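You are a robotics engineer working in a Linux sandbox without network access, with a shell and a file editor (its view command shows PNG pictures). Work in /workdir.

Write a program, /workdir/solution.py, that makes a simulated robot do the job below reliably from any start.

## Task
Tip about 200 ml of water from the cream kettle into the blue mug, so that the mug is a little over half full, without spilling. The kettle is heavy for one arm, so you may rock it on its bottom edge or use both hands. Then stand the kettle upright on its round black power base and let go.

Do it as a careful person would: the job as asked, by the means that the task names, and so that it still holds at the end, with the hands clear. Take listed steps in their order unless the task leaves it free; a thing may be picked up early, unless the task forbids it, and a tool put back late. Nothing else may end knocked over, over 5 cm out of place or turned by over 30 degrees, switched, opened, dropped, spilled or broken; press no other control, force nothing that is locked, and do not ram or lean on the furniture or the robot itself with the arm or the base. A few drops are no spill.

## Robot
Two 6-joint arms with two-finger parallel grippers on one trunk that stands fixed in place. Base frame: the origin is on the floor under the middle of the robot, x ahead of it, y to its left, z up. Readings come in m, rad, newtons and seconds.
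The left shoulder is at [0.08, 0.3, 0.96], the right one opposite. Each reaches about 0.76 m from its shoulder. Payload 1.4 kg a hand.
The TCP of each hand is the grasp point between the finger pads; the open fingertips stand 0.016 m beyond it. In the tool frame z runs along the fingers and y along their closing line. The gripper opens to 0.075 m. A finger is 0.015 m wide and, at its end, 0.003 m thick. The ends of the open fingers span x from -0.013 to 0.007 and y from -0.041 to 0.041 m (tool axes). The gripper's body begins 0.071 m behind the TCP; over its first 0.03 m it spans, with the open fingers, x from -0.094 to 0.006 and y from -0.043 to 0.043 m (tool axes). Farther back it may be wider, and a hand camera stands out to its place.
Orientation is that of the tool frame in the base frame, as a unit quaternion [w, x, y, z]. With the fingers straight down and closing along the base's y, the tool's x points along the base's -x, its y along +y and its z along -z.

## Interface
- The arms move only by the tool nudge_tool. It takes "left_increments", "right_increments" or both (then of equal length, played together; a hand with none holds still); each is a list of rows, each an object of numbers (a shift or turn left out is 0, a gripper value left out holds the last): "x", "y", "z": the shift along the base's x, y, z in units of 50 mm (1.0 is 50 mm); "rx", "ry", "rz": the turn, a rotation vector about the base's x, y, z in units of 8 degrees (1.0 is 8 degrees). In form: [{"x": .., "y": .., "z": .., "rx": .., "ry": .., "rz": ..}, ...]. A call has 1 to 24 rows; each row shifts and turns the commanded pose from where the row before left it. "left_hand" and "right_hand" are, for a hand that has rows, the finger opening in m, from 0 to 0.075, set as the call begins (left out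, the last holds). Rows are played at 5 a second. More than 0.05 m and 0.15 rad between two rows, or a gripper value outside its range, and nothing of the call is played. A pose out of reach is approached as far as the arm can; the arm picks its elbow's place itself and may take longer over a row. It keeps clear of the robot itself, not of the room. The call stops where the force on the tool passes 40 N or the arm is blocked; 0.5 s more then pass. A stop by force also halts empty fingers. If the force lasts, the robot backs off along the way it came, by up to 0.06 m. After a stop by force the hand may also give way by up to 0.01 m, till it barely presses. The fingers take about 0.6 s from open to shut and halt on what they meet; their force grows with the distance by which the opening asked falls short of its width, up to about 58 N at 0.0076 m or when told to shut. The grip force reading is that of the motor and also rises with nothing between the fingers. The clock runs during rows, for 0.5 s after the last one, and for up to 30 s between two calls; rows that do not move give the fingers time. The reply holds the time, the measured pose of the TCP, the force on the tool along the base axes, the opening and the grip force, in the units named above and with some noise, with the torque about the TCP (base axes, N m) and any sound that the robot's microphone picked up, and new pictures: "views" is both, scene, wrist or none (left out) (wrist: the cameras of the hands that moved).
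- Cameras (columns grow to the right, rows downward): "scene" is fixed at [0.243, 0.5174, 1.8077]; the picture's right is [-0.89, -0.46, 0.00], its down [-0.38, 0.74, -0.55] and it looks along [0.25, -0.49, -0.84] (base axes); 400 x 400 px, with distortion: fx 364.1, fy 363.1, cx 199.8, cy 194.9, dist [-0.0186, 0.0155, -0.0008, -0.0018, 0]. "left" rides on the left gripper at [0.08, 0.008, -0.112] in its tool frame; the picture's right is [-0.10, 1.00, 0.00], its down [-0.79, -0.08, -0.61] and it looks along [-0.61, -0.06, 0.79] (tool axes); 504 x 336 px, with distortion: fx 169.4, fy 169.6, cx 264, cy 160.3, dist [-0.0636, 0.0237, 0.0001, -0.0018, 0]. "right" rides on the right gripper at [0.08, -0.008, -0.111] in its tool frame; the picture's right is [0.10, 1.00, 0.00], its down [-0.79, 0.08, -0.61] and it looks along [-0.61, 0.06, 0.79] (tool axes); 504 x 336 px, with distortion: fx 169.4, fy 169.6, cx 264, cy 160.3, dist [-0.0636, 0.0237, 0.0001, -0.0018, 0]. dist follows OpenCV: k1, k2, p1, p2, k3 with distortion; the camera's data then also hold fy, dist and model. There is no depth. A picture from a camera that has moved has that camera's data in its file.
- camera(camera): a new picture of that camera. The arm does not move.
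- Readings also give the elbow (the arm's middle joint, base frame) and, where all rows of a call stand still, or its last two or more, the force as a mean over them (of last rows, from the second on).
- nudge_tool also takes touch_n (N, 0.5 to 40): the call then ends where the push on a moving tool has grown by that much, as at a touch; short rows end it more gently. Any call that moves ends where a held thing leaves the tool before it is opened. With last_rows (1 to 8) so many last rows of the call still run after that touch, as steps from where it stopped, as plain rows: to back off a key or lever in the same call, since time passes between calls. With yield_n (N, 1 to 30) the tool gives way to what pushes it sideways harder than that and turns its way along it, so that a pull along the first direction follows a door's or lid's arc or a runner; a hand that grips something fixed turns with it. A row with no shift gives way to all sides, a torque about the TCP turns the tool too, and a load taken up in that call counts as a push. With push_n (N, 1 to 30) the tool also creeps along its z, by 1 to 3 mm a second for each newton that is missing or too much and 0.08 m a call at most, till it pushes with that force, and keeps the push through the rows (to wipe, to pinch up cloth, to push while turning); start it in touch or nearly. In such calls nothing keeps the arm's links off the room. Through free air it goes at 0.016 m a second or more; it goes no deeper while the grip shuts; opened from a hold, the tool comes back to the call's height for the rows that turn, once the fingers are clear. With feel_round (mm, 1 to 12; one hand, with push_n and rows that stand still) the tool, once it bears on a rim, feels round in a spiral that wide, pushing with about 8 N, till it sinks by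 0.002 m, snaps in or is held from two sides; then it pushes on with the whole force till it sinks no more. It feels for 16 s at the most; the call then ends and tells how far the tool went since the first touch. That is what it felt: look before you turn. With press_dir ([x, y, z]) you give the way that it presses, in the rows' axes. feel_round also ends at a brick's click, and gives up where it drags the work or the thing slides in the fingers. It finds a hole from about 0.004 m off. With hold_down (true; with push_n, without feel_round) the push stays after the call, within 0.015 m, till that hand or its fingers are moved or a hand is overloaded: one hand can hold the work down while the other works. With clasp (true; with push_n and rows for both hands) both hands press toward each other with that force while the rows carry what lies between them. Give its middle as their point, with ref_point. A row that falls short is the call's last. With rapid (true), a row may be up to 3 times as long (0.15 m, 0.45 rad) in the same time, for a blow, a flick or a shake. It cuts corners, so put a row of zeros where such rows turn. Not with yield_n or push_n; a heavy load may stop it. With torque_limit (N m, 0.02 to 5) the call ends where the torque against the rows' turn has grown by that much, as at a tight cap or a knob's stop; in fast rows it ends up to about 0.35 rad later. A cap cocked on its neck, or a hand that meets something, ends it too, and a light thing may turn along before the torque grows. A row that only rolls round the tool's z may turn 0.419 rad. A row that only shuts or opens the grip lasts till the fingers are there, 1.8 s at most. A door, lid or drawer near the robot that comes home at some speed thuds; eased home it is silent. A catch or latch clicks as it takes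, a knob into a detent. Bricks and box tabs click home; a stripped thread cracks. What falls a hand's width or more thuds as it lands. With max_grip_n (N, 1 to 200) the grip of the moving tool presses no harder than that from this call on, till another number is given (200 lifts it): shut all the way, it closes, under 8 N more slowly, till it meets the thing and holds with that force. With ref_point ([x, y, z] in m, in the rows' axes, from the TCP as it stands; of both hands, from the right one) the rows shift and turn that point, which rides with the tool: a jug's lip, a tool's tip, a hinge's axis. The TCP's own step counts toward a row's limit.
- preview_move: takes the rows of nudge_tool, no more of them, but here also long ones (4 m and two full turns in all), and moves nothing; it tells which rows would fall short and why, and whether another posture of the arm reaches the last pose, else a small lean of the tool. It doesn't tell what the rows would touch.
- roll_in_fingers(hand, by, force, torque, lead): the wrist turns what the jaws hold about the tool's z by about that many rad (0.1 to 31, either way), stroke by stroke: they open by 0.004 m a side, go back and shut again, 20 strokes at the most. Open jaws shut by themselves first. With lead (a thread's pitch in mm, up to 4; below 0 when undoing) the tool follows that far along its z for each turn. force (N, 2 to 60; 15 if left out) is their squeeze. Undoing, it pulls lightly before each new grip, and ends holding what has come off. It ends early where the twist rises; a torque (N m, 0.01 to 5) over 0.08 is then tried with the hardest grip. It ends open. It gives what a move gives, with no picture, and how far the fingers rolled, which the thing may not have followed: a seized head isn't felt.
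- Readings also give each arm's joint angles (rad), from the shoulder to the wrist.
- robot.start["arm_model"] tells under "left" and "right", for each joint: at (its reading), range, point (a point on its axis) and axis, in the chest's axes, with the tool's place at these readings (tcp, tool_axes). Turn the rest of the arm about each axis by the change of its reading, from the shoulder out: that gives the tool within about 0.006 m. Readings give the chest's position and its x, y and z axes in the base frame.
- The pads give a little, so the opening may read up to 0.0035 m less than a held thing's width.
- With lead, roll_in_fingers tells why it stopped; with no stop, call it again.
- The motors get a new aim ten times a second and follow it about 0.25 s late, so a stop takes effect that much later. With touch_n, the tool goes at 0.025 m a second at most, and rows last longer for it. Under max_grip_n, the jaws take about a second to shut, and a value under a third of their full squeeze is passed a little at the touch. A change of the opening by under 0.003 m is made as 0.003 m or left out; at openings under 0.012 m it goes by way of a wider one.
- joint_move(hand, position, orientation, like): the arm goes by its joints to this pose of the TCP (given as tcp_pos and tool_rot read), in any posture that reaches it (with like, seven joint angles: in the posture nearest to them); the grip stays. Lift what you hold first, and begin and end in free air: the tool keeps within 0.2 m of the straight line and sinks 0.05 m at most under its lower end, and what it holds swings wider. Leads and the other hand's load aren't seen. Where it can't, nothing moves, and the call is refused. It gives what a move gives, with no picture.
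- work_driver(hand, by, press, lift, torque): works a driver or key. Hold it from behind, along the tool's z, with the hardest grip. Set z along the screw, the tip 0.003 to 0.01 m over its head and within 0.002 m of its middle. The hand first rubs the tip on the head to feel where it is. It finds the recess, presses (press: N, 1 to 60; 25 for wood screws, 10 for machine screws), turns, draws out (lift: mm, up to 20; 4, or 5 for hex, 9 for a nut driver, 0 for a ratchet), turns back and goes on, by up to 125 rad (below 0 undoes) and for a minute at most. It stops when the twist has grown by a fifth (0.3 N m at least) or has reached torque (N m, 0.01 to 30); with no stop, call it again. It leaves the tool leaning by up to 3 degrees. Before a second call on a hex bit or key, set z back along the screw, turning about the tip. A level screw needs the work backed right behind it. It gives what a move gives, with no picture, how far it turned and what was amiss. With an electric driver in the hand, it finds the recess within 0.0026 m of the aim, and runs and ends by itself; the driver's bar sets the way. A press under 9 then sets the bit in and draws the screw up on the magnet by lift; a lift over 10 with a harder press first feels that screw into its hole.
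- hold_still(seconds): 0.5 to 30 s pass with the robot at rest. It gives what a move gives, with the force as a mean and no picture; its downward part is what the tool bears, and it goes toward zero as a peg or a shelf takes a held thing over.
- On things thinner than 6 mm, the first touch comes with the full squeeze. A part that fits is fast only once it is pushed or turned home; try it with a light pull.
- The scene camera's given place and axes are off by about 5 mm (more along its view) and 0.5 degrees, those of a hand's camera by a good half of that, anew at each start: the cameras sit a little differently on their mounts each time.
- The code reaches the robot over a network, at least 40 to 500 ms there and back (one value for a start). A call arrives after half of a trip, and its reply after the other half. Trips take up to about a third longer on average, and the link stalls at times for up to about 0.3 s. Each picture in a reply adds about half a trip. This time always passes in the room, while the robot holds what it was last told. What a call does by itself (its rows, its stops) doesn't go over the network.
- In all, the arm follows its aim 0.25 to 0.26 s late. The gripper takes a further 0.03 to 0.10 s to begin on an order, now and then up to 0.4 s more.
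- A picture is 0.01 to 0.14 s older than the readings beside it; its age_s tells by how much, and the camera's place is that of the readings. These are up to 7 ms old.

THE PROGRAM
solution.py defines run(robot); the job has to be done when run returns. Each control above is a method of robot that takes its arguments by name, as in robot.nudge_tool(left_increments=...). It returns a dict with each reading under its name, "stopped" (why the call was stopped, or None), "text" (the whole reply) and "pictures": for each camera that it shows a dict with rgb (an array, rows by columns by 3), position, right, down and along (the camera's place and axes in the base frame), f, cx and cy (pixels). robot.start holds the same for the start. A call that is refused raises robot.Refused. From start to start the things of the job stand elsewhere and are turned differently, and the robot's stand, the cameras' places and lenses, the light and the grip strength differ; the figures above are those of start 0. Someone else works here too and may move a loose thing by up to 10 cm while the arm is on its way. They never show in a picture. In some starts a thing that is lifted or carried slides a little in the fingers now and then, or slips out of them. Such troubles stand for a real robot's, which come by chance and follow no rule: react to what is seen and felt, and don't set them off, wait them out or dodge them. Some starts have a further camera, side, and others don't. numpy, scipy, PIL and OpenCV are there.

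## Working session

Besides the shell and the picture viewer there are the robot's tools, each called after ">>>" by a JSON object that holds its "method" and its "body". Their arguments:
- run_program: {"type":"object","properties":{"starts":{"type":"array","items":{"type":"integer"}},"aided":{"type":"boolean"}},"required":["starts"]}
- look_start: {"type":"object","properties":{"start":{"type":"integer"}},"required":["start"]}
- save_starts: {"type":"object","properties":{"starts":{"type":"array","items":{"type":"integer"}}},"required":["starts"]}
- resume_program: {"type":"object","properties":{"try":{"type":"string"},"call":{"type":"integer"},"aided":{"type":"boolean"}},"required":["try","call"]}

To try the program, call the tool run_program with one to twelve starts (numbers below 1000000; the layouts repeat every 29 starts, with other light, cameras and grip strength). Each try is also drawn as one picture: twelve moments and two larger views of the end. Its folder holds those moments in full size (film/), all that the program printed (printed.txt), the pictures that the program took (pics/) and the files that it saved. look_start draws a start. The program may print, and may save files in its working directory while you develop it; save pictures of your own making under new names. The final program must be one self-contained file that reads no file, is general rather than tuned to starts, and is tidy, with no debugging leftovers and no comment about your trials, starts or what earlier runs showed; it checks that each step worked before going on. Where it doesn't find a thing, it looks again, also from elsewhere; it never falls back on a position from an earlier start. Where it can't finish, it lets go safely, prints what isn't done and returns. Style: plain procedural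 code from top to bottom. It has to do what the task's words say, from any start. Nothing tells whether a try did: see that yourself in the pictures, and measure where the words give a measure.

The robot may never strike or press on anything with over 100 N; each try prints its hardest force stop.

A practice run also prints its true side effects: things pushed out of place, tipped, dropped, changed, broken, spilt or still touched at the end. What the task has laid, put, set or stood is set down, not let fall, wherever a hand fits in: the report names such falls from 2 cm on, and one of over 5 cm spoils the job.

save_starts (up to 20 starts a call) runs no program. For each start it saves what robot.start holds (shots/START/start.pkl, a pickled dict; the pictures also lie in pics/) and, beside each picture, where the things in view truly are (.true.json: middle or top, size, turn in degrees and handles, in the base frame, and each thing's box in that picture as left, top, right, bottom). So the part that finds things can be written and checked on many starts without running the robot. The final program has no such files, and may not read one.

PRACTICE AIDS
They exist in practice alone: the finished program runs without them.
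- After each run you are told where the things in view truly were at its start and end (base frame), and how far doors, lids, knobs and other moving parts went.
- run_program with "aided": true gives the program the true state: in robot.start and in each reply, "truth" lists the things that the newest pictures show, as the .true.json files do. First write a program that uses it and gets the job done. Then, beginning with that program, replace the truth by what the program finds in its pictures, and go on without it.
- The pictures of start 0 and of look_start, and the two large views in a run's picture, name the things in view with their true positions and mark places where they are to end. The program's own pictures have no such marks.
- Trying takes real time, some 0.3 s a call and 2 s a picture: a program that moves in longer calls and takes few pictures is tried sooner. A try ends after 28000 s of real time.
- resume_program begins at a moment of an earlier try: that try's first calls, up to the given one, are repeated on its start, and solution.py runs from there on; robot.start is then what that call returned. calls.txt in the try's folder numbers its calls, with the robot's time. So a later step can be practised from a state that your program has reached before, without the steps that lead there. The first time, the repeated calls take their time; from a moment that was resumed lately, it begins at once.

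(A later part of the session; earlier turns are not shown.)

```bash
cd /workdir && cat src/20_see.py
```

```text
# The things. A kettle's axes stand on the middle of its foot, x toward the spout; a mug's x is its handle.
BENCH, FOOT, MUG_HEIGHT = 0.86, 0.876, 0.095
HANDLE = [(-0.066, 0, 0.1783), (-0.1052, 0, 0.1783), (-0.1219, 0, 0.1598), (-0.1268, 0, 0.0692), (-0.1165, 0, 0.0467), (-0.08, 0, 0.0355)]
BEAK = [(0.0574, -0.0236, 0.196), (0.079, 0, 0.196), (0.0574, 0.0236, 0.196)]
LID, LID_FRONT = [(0.059, 0.1963), (0.0582, 0.2), (0.045, 0.2034), (0.025, 0.2057)], 0.045
LID_KNOB, BRIM = [(0.008, 0.2164), (0.0113, 0.219), (0.0113, 0.2236), (0.0085, 0.2255)], (0.0625, 0.193)
FINGER = [[(0.005, 0.0033, 0.015), (0.005, 0.0072, -0.008), (0.005, 0.0162, -0.03), (0.005, 0.0236, -0.048)],
          [(-0.0088, 0, 0.013), (-0.0198, 0, 0), (-0.0319, 0, -0.02), (-0.0463, 0, -0.04)]]

# Kinds of edges: the thing's side of it is darker, bluer, just different or less blue.
DARK, BLUE, ANY, WARM = 0, 1, 2, 3


def kettle_radius(z):
    return 0.0815 - 0.1122 * z


def ring(radius, z, count):
    angles = np.linspace(-np.pi, np.pi, count, endpoint=False)
    return np.c_[radius * np.cos(angles), radius * np.sin(angles), np.full(count, z)]


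def edge(points, inside, kind, keep=True, closed=False):
    """Rows of an outline: a point, its tangent, the way to the thing's own side, and the kind of edge."""
    along = np.roll(points, -1, 0) - np.roll(points, 1, 0) if closed else np.gradient(points, axis=0)
    inward = inside - points
    along, inward = (v / np.linalg.norm(v, axis=1, keepdims=True) for v in (along, inward))
    return np.c_[points, along, inward, np.broadcast_to(kind, len(points)), np.broadcast_to(keep, len(points))]


def path_through(corners, count):
    """Evenly spaced points on a path through corners."""
    path = np.array(corners)
    lengths = np.r_[0, np.cumsum(np.linalg.norm(np.diff(path, axis=0), axis=1))]
    return np.stack([np.interp(np.linspace(0, lengths[-1], count), lengths, c) for c in path.T], 1)


def tube_edges(path, radius, eye, kind):
    aside = np.cross(np.gradient(path, axis=0), eye - path)
    aside *= radius / np.linalg.norm(aside, axis=1, keepdims=True)
    return [edge(path + sign * aside, path, kind) for sign in (-1, 1)]


def cone_edges(low, high, eye, kind, count):
    """The two sides of a cone's silhouette, between rings given as (radius, z)."""
    slope = (high[0] - low[0]) / (high[1] - low[1])
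    half = np.arccos(np.clip((low[0] + slope * (eye[2] - low[1])) / flat(eye), -1, 1))
    radii, heights = np.linspace(low, high, count).T
    axis = heights[:, None] * UP
    return [edge(axis + radii[:, None] * unit(bearing(eye) + sign * half), axis, kind, 0 < half < np.pi) for sign in (-1, 1)]


def facing(points, eye):
    """How squarely the wall of a round body faces eye at these points."""
    return (points * (eye - points))[:, :2].sum(1) / flat(points.T) / np.linalg.norm(eye - points, axis=1)


def drop_hidden(rows, eye, radius_at, top):
    """Unmarks the rows that lie behind a round body."""
    sight = eye - rows[:, :3]
    sight /= np.linalg.norm(sight, axis=1, keepdims=True)
    probe = rows[:, None, :3] + sight[:, None] * np.linspace(0.004, 0.24, 40)[:, None]
    z = probe[..., 2]
    within = (z > 0) & (z < top) & (np.hypot(probe[..., 0], probe[..., 1]) < radius_at(z) - 0.0015)
    rows[within.any(1), 10] = 0
    return rows


def hull_edge(points, eye, kind, count):
    """The silhouette of the convex body that has these points."""
    sight = points.mean(0) - eye
    across = unit(bearing(sight) + np.pi / 2)
    seen = (points - eye) @ np.c_[across, np.cross(sight, across)] / ((points - eye) @ sight)[:, None]
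    corners = points[cv2.convexHull(seen.astype(np.float32), returnPoints=False).ravel()]
    return edge(path_through(np.vstack([corners, corners[0]]), count + 1)[1:], points.mean(0), kind, closed=True)


def kettle_outline(eye):
    """The lid, its knob, the beak, the dark foot, the water gauge, the sides and the handle, as seen from eye."""
    band, brim = ring(kettle_radius(0.016), 0.016, 64), ring(*BRIM, 48)
    heights = np.r_[np.linspace(0.034, 0.1374, 12), 0.1374, np.linspace(0.1374, 0.034, 12), 0.034]
    angles = 77.8 * DEG + np.r_[np.full(12, -0.0125), 0, np.full(12, 0.0125), 0] / kettle_radius(heights)
    gauge = np.c_[kettle_radius(heights) * np.cos(angles), kettle_radius(heights) * np.sin(angles), heights]
    lid = hull_edge(np.minimum(np.vstack([ring(*circle, 48) for circle in LID]), [LID_FRONT, 1, 1]), eye, DARK, 56)
    knob = hull_edge(np.vstack([ring(*circle, 24) for circle in LID_KNOB]) + [0.013, 0, 0], eye, DARK, 16)
    behind = knob[:, :3] + (knob[:, :3] - eye) * (knob[:, 2:3] - 0.2) / np.maximum(eye[2] - knob[:, 2:3], 1e-3)
    knob[:, 10] = flat(behind.T) > 0.064
    lid[:, 10] = eye[2] > 0.17
    body = np.vstack([lid, knob, edge(path_through(BEAK, 10), 0.196 * UP, ANY, eye[2] > 0.17),
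                      edge(brim, brim - UP, ANY, (facing(brim, eye) > 0.1) & (eye[2] < 0.17), closed=True),
                      edge(band, band - UP, DARK, facing(band, eye) > 0.25, closed=True),
                      edge(gauge, gauge.mean(0), DARK, facing(gauge, eye) > 0.25, closed=True),
                      *cone_edges((kettle_radius(0.03), 0.03), (kettle_radius(0.18), 0.18), eye, ANY, 14)])
    sight = (eye - body[:, :3]) / np.linalg.norm(eye - body[:, :3], axis=1, keepdims=True)
    offset = path_through(HANDLE, 40)[None] - body[:, None, :3]
    ahead = (offset * sight[:, None]).sum(2)
    body[((ahead > 0) & ((offset**2).sum(2) - ahead**2 < 0.015**2)).any(1), 10] = 0
    return drop_hidden(np.vstack([body, *tube_edges(path_through(HANDLE, 22), 0.0108, eye, DARK)]), eye, kettle_radius, 0.195)


def base_outline(eye):
    low, high = ring(0.0894, BENCH - FOOT, 48), ring(0.0894, 0.004, 48)
    front = facing(low, eye) > 0
    return np.vstack([edge(low, 0 * UP, DARK, front, closed=True), edge(high, 0 * UP, DARK, ~front, closed=True)])


def covered_base_outline(eye):
    return drop_hidden(base_outline(eye), eye, lambda z: kettle_radius(z) + 0.008, 0.2)


def mug_outline(eye):
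    rim, foot = ring(0.0393, MUG_HEIGHT, 36), ring(0.037, 0.002, 36)
    bow = np.linspace(-1.3, 1.3, 12)
    handle = np.c_[0.039 + 0.0318 * np.cos(bow), 0 * bow, 0.053 + 0.0318 * np.sin(bow)]
    rows = np.vstack([edge(rim, MUG_HEIGHT * UP, np.where(facing(rim, eye) > 0.15, WARM, ANY), closed=True),
                      edge(foot, 0.01 * UP, BLUE, facing(foot, eye) > 0, closed=True),
                      *cone_edges((0.037, 0.012), (0.0393, 0.085), eye, BLUE, 8), *tube_edges(handle, 0.006, eye, ANY)])
    return drop_hidden(rows, eye, lambda z: 0.038, 0.094)


def finger_outline(half):
    """Both fingers, so far from the middle, as their hand's camera sees them."""
    sides = [(path_through(corners, 20) + [0, half, 0]) * [1, sign, 1] for corners in FINGER for sign in (-1, 1)]
    return np.vstack([edge(points, points.mean(0) + UP, ANY) for points in sides])


def project(picture, points):
    """Pixels of points in the base frame."""
    offset = points - picture["position"]
    depth = np.maximum(offset @ picture["along"], 0.01)
    x, y = (np.clip(offset @ picture[way] / depth, -2, 2) for way in ("right", "down"))
    k1, k2, p1, p2, k3 = picture.get("dist", np.zeros(5))
    r2 = x * x + y * y
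    grow = 1 + r2 * (k1 + r2 * (k2 + r2 * k3))
    u = x * grow + 2 * p1 * x * y + p2 * (r2 + 2 * x * x)
    v = y * grow + 2 * p2 * x * y + p1 * (r2 + 2 * y * y)
    return np.stack([picture["f"] * u + picture["cx"], picture.get("fy", picture["f"]) * v + picture["cy"]], -1)


def robot_mask(picture, camera, sides):
    """The pixels that these arms and hands may cover."""
    mask = np.zeros(picture["rgb"].shape[:2], np.uint8)
    for side in sides:
        place, axes = measured(side)
        half = grip_width(side) / 2
        parts = [[(x, sign * y, z) for z, xs, ys in ((0.018, (-0.013, 0.007), (half, half + 0.004)),
                                                     (-0.062, (-0.09, 0.007), (half, half + 0.028))) for x in xs for y in ys] for sign in (-1, 1)]
        parts.append([(x, y, z) for x in (-0.094, 0.008) for y in (-0.05, 0.05) for z in (-0.055, -0.14)])
        for part in parts:
            corners = project(picture, place + np.array(part) @ axes.T)
            cv2.fillConvexPoly(mask, cv2.convexHull(corners.astype(np.int32)), 1)
        if side != camera:
            points = arm_points(side, joints_for(side, place, axes)[0])[0]
            for point in np.vstack([np.linspace(a, b, 8) for a, b in zip(points[:3], points[1:4])]):
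                depth = (point - picture["position"]) @ picture["along"]
                if depth > 0.08:
                    cv2.circle(mask, project(picture, point).astype(int).tolist(), int(0.05 * picture["f"] / depth), 1, -1)
    return cv2.dilate(mask, np.ones((7, 7), np.uint8))


def prepare(picture, camera, sides=SHOULDER):
    """Adds layers to a picture: brightness and warmth of colour against the light nearby, and 1 where the robot isn't in the way."""
    picture = {key: np.array(value, float) if key in ("position", "right", "down", "along") else value
               for key, value in picture.items()}
    rgb = cv2.GaussianBlur(picture["rgb"].astype(np.float32), (0, 0), 0.7)
    light = cv2.GaussianBlur(rgb.mean(2), (0, 0), 12) + 30
    shade, warmth = rgb.mean(2) / light, (rgb[..., 0] - rgb[..., 2]) / light
    picture["layers"] = np.dstack([shade, warmth, 1 - robot_mask(picture, camera, sides)]).astype(np.float32)
    picture["camera"], picture["joints"] = camera, read_joints(camera) if camera in SHOULDER else None
    return picture


def sample(layers, pixels):
    """The layers at pixels of any shape; 0 beyond the picture."""
    grid = pixels.reshape(-1, pixels.shape[-2], 2).astype(np.float32)
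    values = [cv2.remap(layers, part[..., 0], part[..., 1], cv2.INTER_LINEAR) for part in np.array_split(grid, len(grid) // 30000 + 1)]
    return np.concatenate(values).reshape(*pixels.shape[:-1], -1)


def edge_strength(layers, pixels, normals, kinds, gap=1.0):
    """How well the picture shows edges of these kinds at pixels (..., n, 2), and whether they can be seen."""
    inner, outer = sample(layers, pixels + gap * normals), sample(layers, pixels - gap * normals)
    darker, bluer = np.moveaxis(outer - inner, -1, 0)[:2]
    strength = np.choose(kinds.astype(int), [darker, bluer, np.hypot(darker, 1.5 * bluer), -bluer])
    seen = np.minimum(inner[..., 2], outer[..., 2]) > 0.99
    return np.maximum(strength, 0) * seen, seen


def true_camera(picture, errors):
    """The picture with its camera where it truly is."""
    camera, error = picture["camera"], errors[CAMERAS[picture["camera"]]]
    axes = np.c_[picture["right"], picture["down"], picture["along"]]
    position, axes = picture["position"] + axes @ error[9:], axes @ turn(error[6:9])
    if picture["joints"] is not None:
        (read, read_tool), (place, tool) = (pose_for(camera, picture["joints"] + extra) for extra in (0, error[:6]))
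        position, axes = place + tool @ read_tool.T @ (position - read), tool @ read_tool.T @ axes
    return {**picture, "position": position, "right": axes[:, 0], "down": axes[:, 1], "along": axes[:, 2]}


def outline_in(picture, model, values):
    """A model's visible outline: its pixels, normals and kinds, and a function for how the pixels move with each value.

    The values are the cameras' errors followed by those of the model."""
    eye = true_camera(picture, values)["position"]
    parts = [outline((eye - origin) @ axes) for outline, origin, axes in model(values[48:])]
    parts = [rows[rows[:, 10] > 0] for rows in parts]

    def pixels(values, nudge=None):
        points = [origin + (rows[:, :3] + (0 if nudge is None else 0.001 * rows[:, nudge:nudge + 3])) @ axes.T
                  for rows, (_, origin, axes) in zip(parts, model(values[48:]))]
        return project(true_camera(picture, values), np.vstack(points))

    def slopes():
        result = np.zeros((*here.shape, len(values)))
        for column in np.r_[CAMERAS[picture["camera"]], 48:len(values)]:
            result[..., column] = (pixels(values + 1e-4 * (np.arange(len(values)) == column)) - here) / 1e-4
        return result

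    here = pixels(values)
    along, inward = pixels(values, 3) - here, pixels(values, 6) - here
    normals = along[:, ::-1] * [1, -1] / (np.linalg.norm(along, axis=1, keepdims=True) + 1e-9)
    normals *= np.sign((normals * inward).sum(1, keepdims=True))
    return here, normals, np.vstack(parts)[:, 9], slopes


def nearest_edges(picture, model, values, reach):
    """For each point of the outline: how far off the picture's edge is, the trust in that, whether it is in sight, and its slopes."""
    here, normals, kinds, slopes = outline_in(picture, model, values)
    offsets = np.arange(-reach, reach + 0.1, 0.25)
    strength, seen = edge_strength(picture["layers"], here + offsets[:, None, None] * normals, normals, kinds)
    best = np.argmax(strength * np.exp(-(offsets[:, None] / (2.4 * reach)) ** 2), 0)
    miss, height = offsets[best], strength[best, np.arange(len(best))]
    trust = np.clip((height - 0.03) / 0.12, 0, 1) * seen.all(0) * (np.abs(miss) < reach)
    return miss, trust, seen.all(0), (slopes() * normals[..., None]).sum(1)


def refine(pictures, model, values, prior, doubt, reaches=(6, 4, 3, 2, 2)):
    """Pulls a model onto the edges in pictures, against a prior and the doubt (covariance) in it.

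    Gives the values, the doubt that is left and, for each picture, the share of its edges found and the share in sight."""
    for reach in reaches:
        views = [nearest_edges(picture, model, values, reach) for picture in pictures]
        miss, trust, _, slopes = (np.concatenate(part) for part in zip(*views))
        step = np.zeros(len(values))
        for _ in range(4):
            weight = trust / (1 + ((miss - slopes @ step) / (0.3 * reach)) ** 2) / 2.0**2
            left = np.linalg.solve(np.eye(len(values)) + doubt @ slopes.T @ (weight[:, None] * slopes), doubt)
            step = prior - values + left @ slopes.T @ (weight * (miss - slopes @ (prior - values)))
        values = values + step
    found = [(trust * np.exp(-0.5 * (miss - slopes @ step) ** 2)).sum() / max(seen.sum(), 1) for miss, trust, seen, slopes in views]
    return values, (left + left.T) / 2, np.array(found), np.array([view[2].mean() for view in views])


def best_shift(picture, model, values, span, step=2.0):
    """The shift in pixels, up to span, at which the outline fits the picture best, and how well it does there."""
    here, normals, kinds, _ = outline_in(picture, model, values)
    steps = np.arange(-span, span + 0.1, step)
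    shifts = np.stack(np.meshgrid(steps, steps), -1).reshape(-1, 1, 2)
    strength, seen = edge_strength(picture["layers"], here + shifts, normals, kinds, 0.5 + step)
    scores = (np.minimum(strength, 0.3) - 0.1 * seen).sum(1)
    return shifts[np.argmax(scores), 0], scores.max()


def shifted(picture, model, values, doubt, shift):
    """The likeliest values that move the outline by shift pixels, and the doubt that is left."""
    slopes = outline_in(picture, model, values)[3]().mean(0)
    gain = doubt @ slopes.T @ np.linalg.inv(slopes @ doubt @ slopes.T + 0.25 * np.eye(2))
    return values + gain @ shift, doubt - gain @ slopes @ doubt


def kettle_axes(spout, tilt=0.0, lean=0.0):
    return about("z", spout) @ about("x", lean) @ about("y", tilt)


def standing_kettle(values):
    """Values: the kettle's x, y and spout bearing, and the base's offset from it."""
    x, y, spout, base_x, base_y = values
    return [(kettle_outline, np.array([x, y, FOOT]), about("z", spout)),
            (covered_base_outline, np.array([x + base_x, y + base_y, FOOT]), np.eye(3))]


def resting_kettle(values):
    """Values: x and y of the middle of the kettle's foot, its spout bearing, tilt and lean, and the base's x and y."""
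    axes = kettle_axes(*values[2:5])
    return [(kettle_outline, np.r_[values[:2], FOOT + kettle_radius(0) * flat(axes[:, 2])], axes),
            (covered_base_outline, np.r_[values[5:], FOOT], np.eye(3))]


def bare_base(values):
    return [(base_outline, np.r_[values[:2], FOOT], np.eye(3))]


def standing_mug(values):
    """Values: the mug's x, y and handle bearing."""
    return [(mug_outline, np.array([values[0], values[1], BENCH]), about("z", values[2]))]


def patch(picture, places, radii, heights, angles):
    """Brightness and warmth on rings round each of many places; angles count from the camera's side. Neutral where hidden."""
    picture = true_camera(picture, state["errors"])
    toward = np.arctan2(*(picture["position"][:2] - places).T[::-1])[:, None, None] + np.array(angles)
    radii, heights = np.array(radii)[:, None], np.array(heights)[:, None]
    points = np.stack(np.broadcast_arrays(places[:, :1, None] + radii * np.cos(toward), places[:, 1:, None] + radii * np.sin(toward), heights), -1)
    values = sample(picture["layers"], project(picture, points))
    return np.where(values[..., 2] > 0.99, values[..., 0], 0.7), values[..., 1] * (values[..., 2] > 0.99)


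def kettle_likeness(picture, places):
    """A light body between a dark lid and a dark foot."""
    heights, front = np.array([0.04, 0.1, 0.16]), np.linspace(-1, 1, 5)
    body = patch(picture, places, kettle_radius(heights), FOOT + heights, front)[0]
    lid = patch(picture, places, [0.02, 0.045], [FOOT + 0.2] * 2, np.arange(6) * np.pi / 3)[0]
    foot = patch(picture, places, [0.083, 0.089], [FOOT + 0.006, FOOT - 0.005], front)[0]
    return body.mean((1, 2)) - np.maximum(lid.mean((1, 2)), foot.mean((1, 2)))


def base_likeness(picture, places):
    """A dark disc on a lighter bench."""
    around = np.arange(16) * np.pi / 8
    inside = patch(picture, places, [0.05, 0.078], [FOOT] * 2, around)[0]
    return patch(picture, places, [0.105], [BENCH], around)[0].mean((1, 2)) - inside.mean((1, 2))


def mug_likeness(picture, places):
    """A round rim with a blue side under it or a blue handle beside it."""
    around, rim = np.arange(24) * np.pi / 12, BENCH + MUG_HEIGHT
    side = patch(picture, places, [0.038] * 2, [BENCH + 0.03, BENCH + 0.07], np.linspace(-1, 1, 5))[1]
    handle = patch(picture, places, [0.052, 0.066], [rim - 0.013, rim - 0.02], around)[1]
    blue = np.clip(np.maximum(-side.mean((1, 2)), -handle.mean(1).min(1)) / 0.12, 0, 1)
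    shade, warmth = patch(picture, places[blue > 0.1], [0.036, 0.043], [rim] * 2, around)
    blue[blue <= 0.1] = 0
    blue[blue > 0] *= np.minimum(np.hypot(shade[:, 0] - shade[:, 1], 1.5 * (warmth[:, 0] - warmth[:, 1])) / 0.3, 1).mean(1)
    return blue


def search(picture, model, likeness, extra=(), near=None):
    """Looks for a thing all over the bench, or within 0.14 m of a place. Gives its values, or None."""
    places = np.stack(np.meshgrid(np.arange(0.2, 1.05, 0.004), np.arange(-0.7, 0.7, 0.004)), -1).reshape(-1, 2)
    if near is not None:
        places = places[np.linalg.norm(places - near[:2], axis=1) < 0.14]
    scores = likeness(picture, places)
    spread = np.r_[np.zeros(48), 0.02, 0.02, 0.3, extra]
    best, top = (0, None), scores.max()
    for _ in range(5):
        place, like = places[np.argmax(scores)], scores.max()
        if like <= max(0.6 * top, 0.2):
            break
        scores[np.linalg.norm(places - place, axis=1) < 0.03] = 0
        trials = [np.r_[state["errors"], place, angle, np.zeros(len(extra))] for angle in np.arange(-180, 180, 6) * DEG]
        fits = [best_shift(picture, model, values, 4, 1.0) for values in trials]
        for index in np.argsort([-score for _, score in fits])[:3]:
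            values = shifted(picture, model, trials[index], np.diag(spread**2 * (np.arange(len(spread)) < 50)), fits[index][0])[0]
            values, _, (found,), (in_sight,) = refine([picture], model, values, values, np.diag(spread**2), (3, 2, 2, 2))
            merit = best_shift(picture, model, values, 0, 1.0)[1]
            if found > 0.55 and in_sight > 0.55 and merit > best[0]:
                best = (merit, values[48:])
    return best[1]


def look(robot, camera, sides=SHOULDER):
    return prepare(robot.camera(camera=camera)["pictures"][camera], camera, sides)


def fit(pictures, model, guess, spread, span=16, tries=4, learn=True, least=0.45):
    """Fits a model in pictures, starting from several guesses, and learns their cameras' errors.

    Gives the model's values, or None if the last picture doesn't show it. Others that don't are left out."""
    prior, random, best = np.r_[state["errors"], guess], np.random.default_rng(0), None
    doubt = np.diag(np.r_[np.zeros(48), spread] ** 2)
    doubt[:48, :48] = state["doubt"] * learn
    for picture in pictures:
        if learn and picture["joints"] is not None:
            doubt[CAMERAS[picture["camera"]][:6], CAMERAS[picture["camera"]][:6]] += JOINT_PLAY**2
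    for trial in range(tries):
        loose = trial % 2
        values, rest = random.multivariate_normal(prior, 0.3 * (trial > 1) * doubt, check_valid="ignore"), doubt
        for picture in pictures:
            values, rest = shifted(picture, model, values, rest, best_shift(picture, model, values, span)[0])
        values, rest, found, in_sight = refine(pictures, model, values, prior, doubt * 4**loose, (14, 14, 9) * loose + (6, 4, 3, 2, 2))
        if best is None or found @ in_sight > best[2] @ best[3] + 0.02:
            best = values, rest, found, in_sight
        if best[2].min() > 0.75:
            break
    values, rest, found, in_sight = best
    DEBUG_FIT(pictures, model, values, prior, found, in_sight)
    shown = np.minimum(found / least, in_sight / 0.25)
    if shown[:-1].min(initial=1) < 1:
        worst = np.argmin(shown[:-1])
        return fit(pictures[:worst] + pictures[worst + 1:], model, guess, spread, span, tries, learn, least)
    if shown[-1] < 1:
        return None
    if learn:
        state["errors"], state["doubt"] = values[:48], rest[:48, :48]
    return values[48:]


def see_fingers(robot, side):
    """Learns from the fingers' place in its picture how a hand's camera sits on its mount."""
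    picture = {**look(robot, side, ()), "joints": None}

    def fingers(_):
        return [(lambda eye: finger_outline(grip_width(side) / 2), *measured(side))]

    fit([picture], fingers, np.zeros(0), np.zeros(0), 8)
```

```bash
cd /workdir && cat src/40_take.py
```

```text
def park(robot, side, swing=35 * DEG):
    """Folds an arm up and out of the way."""
    swing *= np.sign(SHOULDER[side][1])
    place = sent(side)[0]
    if place[2] < BENCH + 0.11:
        lean_back = np.array([0, -0.11 / flat(place - SHOULDER[side]), 0, 0, 0, 0])
        move(robot, side, *pose_for(side, state[side]["joints"] + joint_error(side) + lean_back))
    return move(robot, side, SHOULDER[side] + 0.27 * unit(swing) + 0.16 * UP, hand(swing, 50 * DEG))


def find(robot, model, likeness, extra=(), near=None):
    """Searches the fixed cameras' pictures for a thing. Gives its values and the picture that showed it."""
    for camera in state["fixed"]:
        picture = look(robot, camera)
        values = search(picture, model, likeness, extra, near)
        if values is not None:
            return values, picture
    return None, None


def find_anywhere(robot, model, likeness, extra=(), free=tuple(SHOULDER)):
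    """As find; if need be, it moves the free arms out of the way and looks with their cameras too."""
    values = find(robot, model, likeness, extra)[0]
    for swing in (70 * DEG, -15 * DEG, 15 * DEG):
        for side in free:
            if values is None and park(robot, side, swing):
                values = find(robot, model, likeness, extra)[0]
            if values is None:
                values = search(look(robot, side), model, likeness, extra)
    return values


def kettle_pose():
    x, y, spout = state["kettle"][:3]
    return np.array([x, y, FOOT]), kettle_axes(spout)


def sight_kettle(robot, side):
    """Finds the standing kettle anew, and where this hand truly is beside it."""
    values, picture = find(robot, standing_kettle, kettle_likeness, (0.003, 0.003), state["kettle"])
    pictures = ([] if values is None else [picture]) + [look(robot, side)]
    values = fit(pictures, standing_kettle, state["kettle"] if values is None else values, [0.02, 0.02, 0.15, 0.003, 0.003],
                 16 if joint_error(side).any() else 44, 8)
    if values is not None:
        state["kettle"], state["base"] = values, values[:2] + values[3:]
    return values is not None


def kettle_stays(robot):
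    """Just before a grasp: False if a fixed camera shows that the kettle has been moved."""
    values, picture = find(robot, standing_kettle, kettle_likeness, (0.003, 0.003), state["kettle"])
    return values is None or flat(values - state["kettle"]) < (0.012 if picture["camera"] == "scene" else 0.03)


def face_kettle(robot, side):
    """Looks at the kettle from well back, and from elsewhere if that fails."""
    for aside in (0, 20, -20):
        centre = kettle_pose()[0]
        heading = bearing(centre - SHOULDER[side]) + aside * DEG
        move(robot, side, centre - 0.3 * unit(heading) + 0.24 * UP, hand(heading, 45 * DEG), opening=0.06)
        settle(robot, side, 0.008)
        if sight_kettle(robot, side):
            return True
        park(robot, side)
        values = find_anywhere(robot, standing_kettle, kettle_likeness, (0.003, 0.003))
        if values is None:
            break
        state["kettle"] = values
    return False


def handy_spout(side):
    """The spout's bearing at which this hand reaches the standing kettle's handle best."""
    return bearing(np.r_[state["base"], 0] - SHOULDER[side]) + 58 * DEG


def carrying_side():
    """The left hand if it reaches the handle well, as the kettle then stays on the open side of the arm."""
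    return "left" if spare_reach("left", *hand_on(np.r_[state["base"], FOOT], kettle_axes(handy_spout("left")))) > 0.025 else "right"


def wanted_turn():
    return wrap(handy_spout(state["carrier"]) - state["kettle"][2])


def knob_stroke(side):
    """The grasp on the knob and the turn that the arm's reach allows in one go. At full stretch the fingertips have to do."""
    (centre, axes), angle, choices = kettle_pose(), wanted_turn(), []
    knob = centre + axes @ KNOB
    for half in np.sign(angle) * np.linspace(min(abs(angle) / 2, 30 * DEG), min(abs(angle) / 2, 8 * DEG), 8):
        for short, rise in ((0, 0), (0.003, 0), (0.006, 0), (0.009, 1), (0.012, 2)):
            tool, spin = hand(bearing(knob - SHOULDER[side]) - half, -(7 + rise) * DEG), about("z", 2 * half)
            place = knob - short * tool[:, 2] + 0.001 * rise * UP
            spare = min(spare_reach(side, place, tool), spare_reach(side, centre + spin @ (place - centre), spin @ tool))
            choices.append((0.02 * abs(half) - 0.6 * short + min(spare, 0.01) + min(spare, 0.002), place, tool, 2 * half, spare))
    return max(choices, key=lambda choice: choice[0])[1:]


def let_go(robot, side, opening):
    """Opens the fingers once the arm has stopped pushing."""
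    for _ in range(4):
        restart_from_here(side, told=state[side]["told"])
        follow(robot, side, [sent(side)] * 3)
        set_fingers(robot, side, opening)
        if grip_width(side) > opening - 0.008:
            break


def turn_once(robot, side):
    """Takes the lid's knob and turns the kettle on its base by one stroke, drawing it a little nearer if it is hard to reach."""
    place, axes = knob_stroke(side)[:2]
    heading, before = bearing(axes[:, 2]), kettle_pose()[0]
    move(robot, side, place - 0.15 * unit(heading) + 0.035 * UP, hand(heading, 27 * DEG))
    if not sight_kettle(robot, side) or flat(kettle_pose()[0] - before) > 0.025:
        return
    place, axes, angle, spare = knob_stroke(side)
    if (move(robot, side, place - 0.07 * unit(heading) + 0.025 * UP, axes, 3 * DEG) and kettle_stays(robot)
            and move(robot, side, place - 0.015 * unit(heading) + 0.012 * UP, axes, 2 * DEG) and move(robot, side, place, axes, 1.5 * DEG)):
        settle(robot, side, 0.004)
        set_fingers(robot, side, 0.0, 50, 7)
        DEBUG_SAY(robot, side, f"knob spare {spare_reach(side, place, axes) * 1000:.0f} turn {angle / DEG:.0f}")
        if 0.008 < grip_width(side) < 0.028:
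            centre, shares = kettle_pose()[0], np.r_[eased(int(abs(angle) / (3 * DEG)) + 2), 1, 1]
            spins, nearer = [about("z", angle * share) for share in shares], np.clip(0.006 - spare, 0, 0.006) * unit(heading)
            follow(robot, side, [(centre + spin @ (place - centre) - share * nearer, spin @ axes) for spin, share in zip(spins, shares)],
                   loads=[np.r_[0, 0, 0, 0, 0, 0.3 * np.sign(angle)]] * len(spins))
            DEBUG_SAY(robot, side, "turned")
        let_go(robot, side, 0.06)
    place, axes = sent(side)
    move(robot, side, place + 0.02 * UP - 0.025 * axes[:, 2], pace=2 * DEG)
    move(robot, side, place + 0.03 * UP - 0.11 * axes[:, 2], pace=3 * DEG)


def turn_kettle(robot):
    """With the nearer hand, turns the kettle till its handle suits the hand that is to carry it."""
    side = min(SHOULDER, key=lambda side: flat(kettle_pose()[0] - SHOULDER[side]))
    for strokes_left in range(8, -1, -1):
        seen = face_kettle(robot, side)
        if not seen or abs(wanted_turn()) < 9 * DEG or not strokes_left:
            break
        turn_once(robot, side)
    park(robot, side)
    return seen and abs(wanted_turn()) < 25 * DEG


def handle_grasp():
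    origin, axes = kettle_pose()
    return origin + axes @ GRIP, axes @ HAND_ON_BAR


def holds_handle(side):
    return 0.016 < grip_width(side) < 0.033


def note_grasp(side, origin, axes):
    place, tool = actual(side)
    state["grasp"] = axes.T @ (place - origin), axes.T @ tool


def see_grasp(robot, side):
    """Measures in the hand's own picture how the kettle sits in the fingers. False if it has slid or turned in them."""
    origin, axes = held_kettle(side)

    def kettle_in_hand(values):
        turned = axes @ turn(values[3:])
        return [(kettle_outline, origin + axes @ (BAR + values[:3]) - turned @ BAR, turned)]

    values = fit([look(robot, side, [side])], kettle_in_hand, np.zeros(6), [0.002, 0.008, 0.012, 0.25, 0.06, 0.25], 8, 24, False, 0.5)
    if values is not None:
        note_grasp(side, *kettle_in_hand(values)[0][1:])
    miss, spin = state["grasp"][0] - GRIP, turn_of(state["grasp"][1] @ HAND_ON_BAR.T)
    DEBUG_TEXT("  grasp", np.round(miss * 1000), np.round(spin / DEG, 1), grip_width(side))
    return holds_handle(side) and grip_width(side) < 0.0243 and miss[1:].max() < 0.011 and flat(spin) < 8 * DEG


def shut_on_handle(robot, side):
    """Shuts the fingers and learns from the hand's own picture where it truly is. Gives how far that is from the best grip."""
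    set_fingers(robot, side, 0.0, rows=6)
    DEBUG_SAY(robot, side, "handle")
    values = fit([look(robot, side, [side])], standing_kettle, state["kettle"], [0.002, 0.002, 0.06, 0, 0], 8, 8, least=0.55)
    if values is not None:
        state["kettle"] = values
    note_grasp(side, *kettle_pose())
    DEBUG_TEXT("  shut", np.round((state["grasp"][0] - GRIP) * 1000), np.round(turn_of(state["grasp"][1] @ HAND_ON_BAR.T) / DEG, 1), grip_width(side))
    return np.abs(state["grasp"][0] - GRIP).max()


def take_handle(robot, side):
    """Takes the handle from the side, one finger between it and the kettle."""
    before, axes = handle_grasp()
    heading = bearing(axes[:, 2])
    move(robot, side, before - 0.145 * unit(heading) + 0.08 * UP, hand(heading + 10 * DEG, 30 * DEG), opening=0.05)
    if not sight_kettle(robot, side) or flat(handle_grasp()[0] - before) > 0.025:
        return False
    place, axes = handle_grasp()
    if (move(robot, side, place - 0.075 * axes[:, 2] + 0.05 * UP, axes) and move(robot, side, place - 0.055 * axes[:, 2] + 0.005 * UP, pace=2 * DEG)
            and settle(robot, side) and kettle_stays(robot)):
        for allowed in (0.006, 0.008, 0.012):
            if not (move(robot, side, *handle_grasp(), 2 * DEG) and settle(robot, side)):
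                break
            if shut_on_handle(robot, side) < allowed and holds_handle(side):
                return True
            let_go(robot, side, 0.05)
    leave_handle(robot, side)
    return False


def leave_handle(robot, side):
    place, axes = sent(side)
    move(robot, side, place - 0.06 * axes[:, 2] + 0.012 * UP, pace=2 * DEG)
    move(robot, side, place - 0.095 * axes[:, 2] + 0.11 * UP)
```

```bash
cd /workdir && cat src/30_plan.py src/50_carry.py
```

```text
# Places on the kettle, in its own axes, and its weight with the water in N.
TOE, LIP = np.array([0.08, 0, 0]), np.array([0.0767, 0, 0.196])
BAR, KNOB = np.array([-0.1238, 0, 0.124]), np.array([0.013, 0, 0.215])
HAND_ON_BAR = about("y", 3.1 * DEG) @ hand(-85 * DEG, -2 * DEG)
GRIP = BAR + 0.006 * HAND_ON_BAR[:, 2]
MIDDLE_OF_MASS, WEIGHT = np.array([-0.004, 0, 0.085]), 14.0
RESTING, POISED = 0.15, 0.35

# Balls (x, y, z, radius) that cover a hand in its tool axes and the kettle in its own.
HAND_BALLS = np.array([[-0.003, 0, 0, 0.02], [-0.025, 0, -0.035, 0.04], [-0.044, 0, -0.09, 0.062],
                       [-0.044, 0, -0.15, 0.05], [0.07, 0, -0.115, 0.035], [0.025, 0, -0.13, 0.03]])
KETTLE_BALLS = np.array([[0, 0, 0.04, 0.09], [0, 0, 0.11, 0.08], [0, 0, 0.175, 0.07], [0.06, 0, 0.185, 0.025],
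                         [-0.11, 0, 0.06, 0.035], [-0.11, 0, 0.15, 0.04]])
CAMERA_PLACE = {"left": np.array([0.08, 0.008, -0.112]), "right": np.array([0.08, -0.008, -0.111])}
CAMERA_AXES = np.array([[0, 1, 0], [-0.79, 0, -0.61], [-0.61, 0, 0.79]])
OTHER = {"left": "right", "right": "left"}


def kettle_with(local, point, spout, tilt):
    """The kettle's origin and axes when a place on it is at point."""
    axes = kettle_axes(spout, tilt)
    return point - axes @ local, axes


def hand_on(origin, axes):
    """The hand's pose that goes with a pose of the held kettle."""
    place, tool = state["grasp"]
    return origin + axes @ place, axes @ tool


def kettle_in(point, axes):
    """The pose of the held kettle that goes with a pose of the hand."""
    place, tool = state["grasp"]
    return point - axes @ tool.T @ place, axes @ tool.T


def held_kettle(side, hand_pose=actual):
    return kettle_in(*hand_pose(side))


def carrying_load(origin, axes):
    lever = axes @ (MIDDLE_OF_MASS - state["grasp"][0])
    return state["weight"] * np.r_[UP, np.cross(lever, UP)]


def sag(side, kettle, load):
    """The way from the hand to its command when it holds the kettle in this pose."""
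    joints = joints_to(side, *hand_on(*kettle))[0]
    return pose_for(side, joints + give(side, joints, load) + DROOP)[0] - pose_for(side, joints)[0]


def placed(balls, origin, axes):
    return np.c_[origin + balls[:, :3] @ axes.T, balls[:, 3]]


def arm_balls(side, place, axes):
    points = arm_points(side, joints_for(side, place, axes)[0])[0]
    links = np.vstack([np.linspace(a, b, 5) for a, b in zip(points[:3], points[1:4])])
    return np.vstack([placed(HAND_BALLS, place, axes), np.c_[links, np.full(len(links), 0.045)]])


def gap(first, second):
    return (np.linalg.norm(first[:, None, :3] - second[None, :, :3], axis=2) - first[:, None, 3] - second[None, :, 3]).min()


def lip_pose(values):
    """The kettle's origin and axes for its lip's place and its spout bearing, tilt and lean."""
    axes = kettle_axes(*values[3:])
    return values[:3] - axes @ LIP, axes


def lip_values(origin, axes):
    return np.r_[origin + axes @ LIP, Rotation.from_matrix(axes).as_euler("ZXY")[[0, 2, 1]]]


def tipped_kettle(values):
    return [(kettle_outline, *lip_pose(values))]


def pouring_values(mug, spout, tilt, higher=0.0):
    """The lip is over the mug's near half, as low as it can be with the foot clear of what lies on the bench."""
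    drop = (kettle_axes(spout, tilt) @ (LIP - TOE))[2]
    lip = np.r_[mug[:2], max(BENCH + 0.125, BENCH + 0.085 + drop) + higher] - 0.014 * unit(spout)
    return np.r_[lip, spout, tilt, 0.0]


def pouring_cost(side, mug, spout):
    """Low where the arm sags little, has room to move and is far from its wrist's limits."""
    worst = 0
    for tilt in np.array([45, 65, 85]) * DEG:
        kettle = lip_pose(pouring_values(mug, spout, tilt))
        joints, spare = joints_to(side, *hand_on(*kettle))
        room = np.minimum(joints - JOINT_LOW, JOINT_HIGH - joints).min()
        balls = placed(KETTLE_BALLS, *kettle)
        worst = max(worst, np.linalg.norm(sag(side, kettle, carrying_load(*kettle))) + 0.15 * max(abs(joints[4]) - 66 * DEG, 0)
                    + 0.5 * max(12 * DEG - room, 0) + 2 * max(0.03 - spare, 0) + max(0.13 - (balls[:, 0] - balls[:, 3]).min(), 0))
    return worst


def pouring_way(side, mug):
    """The best bearing for the spout."""
    spouts = bearing(np.r_[mug[:2], 0] - SHOULDER[side]) + np.arange(-20, 121, 4) * DEG
    return min(spouts, key=lambda spout: pouring_cost(side, mug, spout))


def view_margin(points, eye, axes):
    """How far points lie inside the part of a hand's picture that its shut fingers leave free, as a tangent."""
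    right, down, along = CAMERA_AXES @ axes.T @ (points - eye).T
    across, down = np.abs(right) / np.maximum(along, 0.01), down / np.maximum(along, 0.01)
    return np.min([1.35 - across, 0.9 - np.abs(down), 0.8 * (across - 0.75 * down - 0.21)])


def watching_pose(side, mug, spout):
    """A pose from which this hand's camera looks into the mug and at the lip, clear of the kettle and the other arm."""
    sweep = [lip_pose(pouring_values(mug, spout, tilt * DEG, higher)) for tilt, higher in ((45, 0.06), (65, 0), (85, 0), (50, 0))]
    busy = np.vstack([np.vstack([placed(KETTLE_BALLS, *pose), arm_balls(OTHER[side], *hand_on(*pose))]) for pose in sweep])
    rim = np.r_[mug[:2], BENCH + MUG_HEIGHT]
    busy = np.vstack([busy, np.r_[rim, 0.04], np.r_[state["kettle"][:2], BENCH, 0.25]])
    wanted = rim + np.vstack([ring(0.04, -0.08, 8), ring(0.04, 0, 8), ring(0.02, 0.05, 4)])
    lid = sweep[1][0] + ring(0.06, 0.2, 8) @ sweep[1][1].T

    def pose(choice):
        around, elevation, distance, heading, pitch, roll = choice
        eye = rim + distance * (np.cos(elevation) * unit(around) + np.sin(elevation) * UP)
        axes = hand(bearing(rim - SHOULDER[side]) + heading, pitch, roll)
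        return eye - axes @ CAMERA_PLACE[side], axes

    def cost(choice):
        (around, elevation, distance), (place, axes) = choice[:3], pose(choice)
        eye, balls = place + axes @ CAMERA_PLACE[side], arm_balls(side, place, axes)
        lowest = (balls[:6, 2] - balls[:6, 3]).min()
        return (20 * max(0.03 - spare_reach(side, place, axes), 0) + 50 * max(0.035 - gap(balls, busy), 0)
                + 20 * max(BENCH + 0.13 - lowest, 0) + 3 * abs(distance - 0.18) + 2 * abs(elevation - 50 * DEG)
                + 0.8 * max(abs(wrap(around - spout)) - 98 * DEG, 0) + 3 * max(0.15 - view_margin(wanted, eye, axes), 0)
                + max(0.05 - view_margin(lid, eye, axes), 0))

    around = bearing(SHOULDER[side] - rim)
    bounds = [(around - 2.2, around + 2.2), (0.6, 1.2), (0.15, 0.3), (-1.4, 1.4), (-0.4, 1.5), (-2.0, 2.0)]
    results = [differential_evolution(cost, bounds, popsize=8, maxiter=80, seed=seed, polish=False) for seed in range(3)]
    return pose(min(results, key=lambda result: result.fun).x)


def resting_load(origin, axes, share):
    """What the hand exerts to balance the kettle on its toe and to take a share of its weight off the toe."""
    lever = axes @ (state["grasp"][0] - TOE)
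    way = np.cross(axes[:, 1], lever)
    moment = np.cross(axes @ (MIDDLE_OF_MASS - TOE), state["weight"] * UP) @ axes[:, 1]
    load = share * carrying_load(origin, axes) + (1 - share) * np.r_[moment * way / (way @ way), 0, 0, 0]
    return load * min(np.arccos(min(axes[2, 2], 1)) / (4 * DEG), 1)


def in_air(origin, axes):
    toe = origin + axes @ TOE
    return toe[2] > FOOT + 0.035 or flat(toe[:2] - state["base"]) > 0.14


def take_up_load(robot, side):
    """A stop drops the command to where the arm was, so it sags. Holds the kettle where it has got to."""
    pose, joints = held_kettle(side), read_joints(side)
    load = resting_load(*pose, 1.0 if in_air(*pose) else 0.0)
    restart_from_here(side, told=pose_for(side, joints + DROOP + 0.9 * give(side, joints, load)))
    step(robot, side, hand_on(*pose), load)


def carry(robot, side, poses, shares):
    """Takes the held kettle through poses, bearing these shares of its weight. False if it was lost or stopped far from the last."""
    loads = [resting_load(*pose, share) for pose, share in zip(poses, shares)]
    if not follow(robot, side, [hand_on(*pose) for pose in poses], loads=loads) and holds_handle(side):
        take_up_load(robot, side)
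    return holds_handle(side) and np.linalg.norm(actual(side)[0] - hand_on(*poses[-1])[0]) < 0.06


def flight(side, resting):
    """Poses from the kettle on its toe into the air: first the shoulder draws it up, then the wrist turns across."""
    low = joints_for(side, *hand_on(*on_toe(resting)))[0]
    swing, shoulder, elbow = low[0] + 8 * DEG, 0.0, min(low[2], 75 * DEG)
    axes = hand_on(UP, kettle_axes(swing + 14 * DEG, 35 * DEG))[1]
    high = joints_for(side, SHOULDER[side] + 0.4 * unit(swing) + axes @ WRIST_TO_TCP, axes)[0]
    high[1:4] = shoulder, elbow, high[1:4].sum() - shoulder - elbow
    return [kettle_in(*pose_for(side, low + (high - low) * share ** np.array([2, 1, 1, 1, 2, 2]))) for share in np.r_[0, 0, eased(21)[:19]]]


def swing_kettle(robot, side, goal):
    """Carries the kettle through the air, in short steps, to these values of lip and angles. False if it was lost or stopped."""
    start = lip_values(*held_kettle(side, sent))
    way = np.r_[goal[:3] - start[:3], wrap(goal[3:] - start[3:])]
    count = int(max(np.linalg.norm(way[:3]) / 0.03, np.abs(way[3:]).max() / (5.1 * DEG))) + 1
    for share in np.arange(1, count + 1) / count:
        pose = lip_pose(start + way * share)
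        if not holds_handle(side):
            break
        if not step(robot, side, hand_on(*pose), carrying_load(*pose)) and holds_handle(side):
            take_up_load(robot, side)
            return False
    return holds_handle(side)


def on_toe(values):
    """The kettle's origin and axes for the x and y of its toe on the base, its spout bearing and its tilt."""
    return kettle_with(TOE, np.r_[values[:2], FOOT], *values[2:])


def toe_values(ahead, spout, tilt):
    """The toe so far ahead of the base's middle."""
    return np.r_[state["base"] + ahead * unit(spout)[:2], spout, tilt]


def toe_now(side):
    origin, axes = held_kettle(side, sent)
    return np.r_[(origin + axes @ TOE)[:2], lip_values(origin, axes)[3:5]]


def rock(robot, side, values, upward):
    """Tips the standing kettle onto its toe, or lets it down from there."""
    shares = np.r_[eased(12), 1] if upward else np.r_[1 - eased(10), 0, 0]
    return carry(robot, side, [on_toe(values * [1, 1, 1, share]) for share in shares], RESTING * shares)


def walk(robot, side, start, goal, shares, rows=16):
    """Slides the toe across the base. The hand bears these shares of the weight before, meanwhile and after."""
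    poses = [on_toe(start + (goal - start) * share) for share in np.r_[0, 0, eased(rows), 1, 1, 1, 1]]
    return carry(robot, side, poses, np.interp(np.arange(rows + 6), [-1, 2, rows + 2, rows + 4], np.array(shares)[[0, 1, 1, 2]]))


def over_base(side, ahead):
    """Where the kettle takes off and lands: tipped well forward, its handle turned toward the shoulder."""
    return toe_values(ahead, handy_spout(side) - 23 * DEG, 22 * DEG)


def lift_kettle(robot, side, choosy):
    """Rocks the kettle onto its toe, draws it back across the base till the shoulder can bear it, and lifts it.

    If choosy, it goes no further once the handle has slid in the fingers."""
    origin, axes = kettle_pose()
    rocked, drawn = np.r_[(origin + axes @ TOE)[:2], state["kettle"][2], 9 * DEG], over_base(side, -0.05)
    if not rock(robot, side, rocked, True) or (not see_grasp(robot, side) and choosy):
        return False
    if not walk(robot, side, rocked, drawn, (RESTING, 0.55, POISED)):
        return False
    TELL(robot, side, "walked")
    if not see_grasp(robot, side) and (choosy or not walk(robot, side, toe_now(side), drawn, (POISED, 0.55, POISED), 6)):
        return False
    poses = flight(side, drawn)
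    carry(robot, side, poses, np.interp(np.arange(len(poses)), [-1, 2], [POISED, 1]))
    TELL(robot, side, "lifted")
    return holds_handle(side) and in_air(*held_kettle(side))


def sight_base(robot):
    values, picture = find(robot, bare_base, base_likeness, near=state["base"])
    if values is not None:
        values = fit([picture], bare_base, values[:2], [0.01, 0.01], 4, 1, learn=False)
    if values is not None:
        state["base"] = values
    return values is not None


def land_kettle(robot, side):
    """Finds the base again and brings the kettle down with its toe on the middle of it."""
    see_grasp(robot, side)
    sight_base(robot)
    for _ in range(3):
        base, poses = state["base"], flight(side, over_base(side, 0.0))[::-1]
        swing_kettle(robot, side, lip_values(*poses[0]))
        if not sight_base(robot) or flat(state["base"] - base) < 0.008:
            break
    if holds_handle(side):
        carry(robot, side, poses, np.interp(np.arange(len(poses)), [14, 18, 20], [1, 0.85, POISED]))
    TELL(robot, side, "landed")


def seat_miss(robot, guess):
    """How far the kettle's foot is from the middle of its base and how much it leans; None if no camera shows it."""
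    for camera in state["fixed"]:
        values = fit([look(robot, camera)], resting_kettle, np.r_[guess, 0, 0, state["base"]],
                     [0.012, 0.012, 4 * DEG, 2 * DEG, 2 * DEG, 0.008, 0.008], 12, 6, learn=False)
        if values is not None:
            state["kettle"], state["base"] = np.r_[values[:3], values[5:] - values[:2]], values[5:]
            return values[:2] - values[5:], flat(values[3:5])
    return None


def seat_kettle(robot, side):
    """Slides the toe to the base's far rim and lets the kettle down; shifts it till it stands in the middle."""
    start, seat = toe_now(side), toe_values(TOE[0], handy_spout(side), 10 * DEG)
    if start[3] < 3 * DEG:
        start[3] = seat[3]
        rock(robot, side, start, True)
    walk(robot, side, start, seat, (POISED, 0.85, RESTING))
    for tries_left in range(4, -1, -1):
        rock(robot, side, seat, False)
        seen = seat_miss(robot, np.r_[held_kettle(side)[0][:2], seat[2]])
        TELL(robot, side, f"down {seen}")
        if seen is None or (flat(seen[0]) < 0.0068 and seen[1] < 4 * DEG) or not tries_left or not holds_handle(side):
            break
        see_grasp(robot, side)
        start, seat = seat, seat - np.r_[1.3 * seen[0], 0, 0]
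        rock(robot, side, start, True)
        walk(robot, side, start, seat, (RESTING, 0.9, RESTING), 6)


def kettle_seated(robot):
    seen = seat_miss(robot, state["kettle"][:3])
    return seen is not None and flat(seen[0]) < 0.009 and seen[1] < 1.8 * DEG
```

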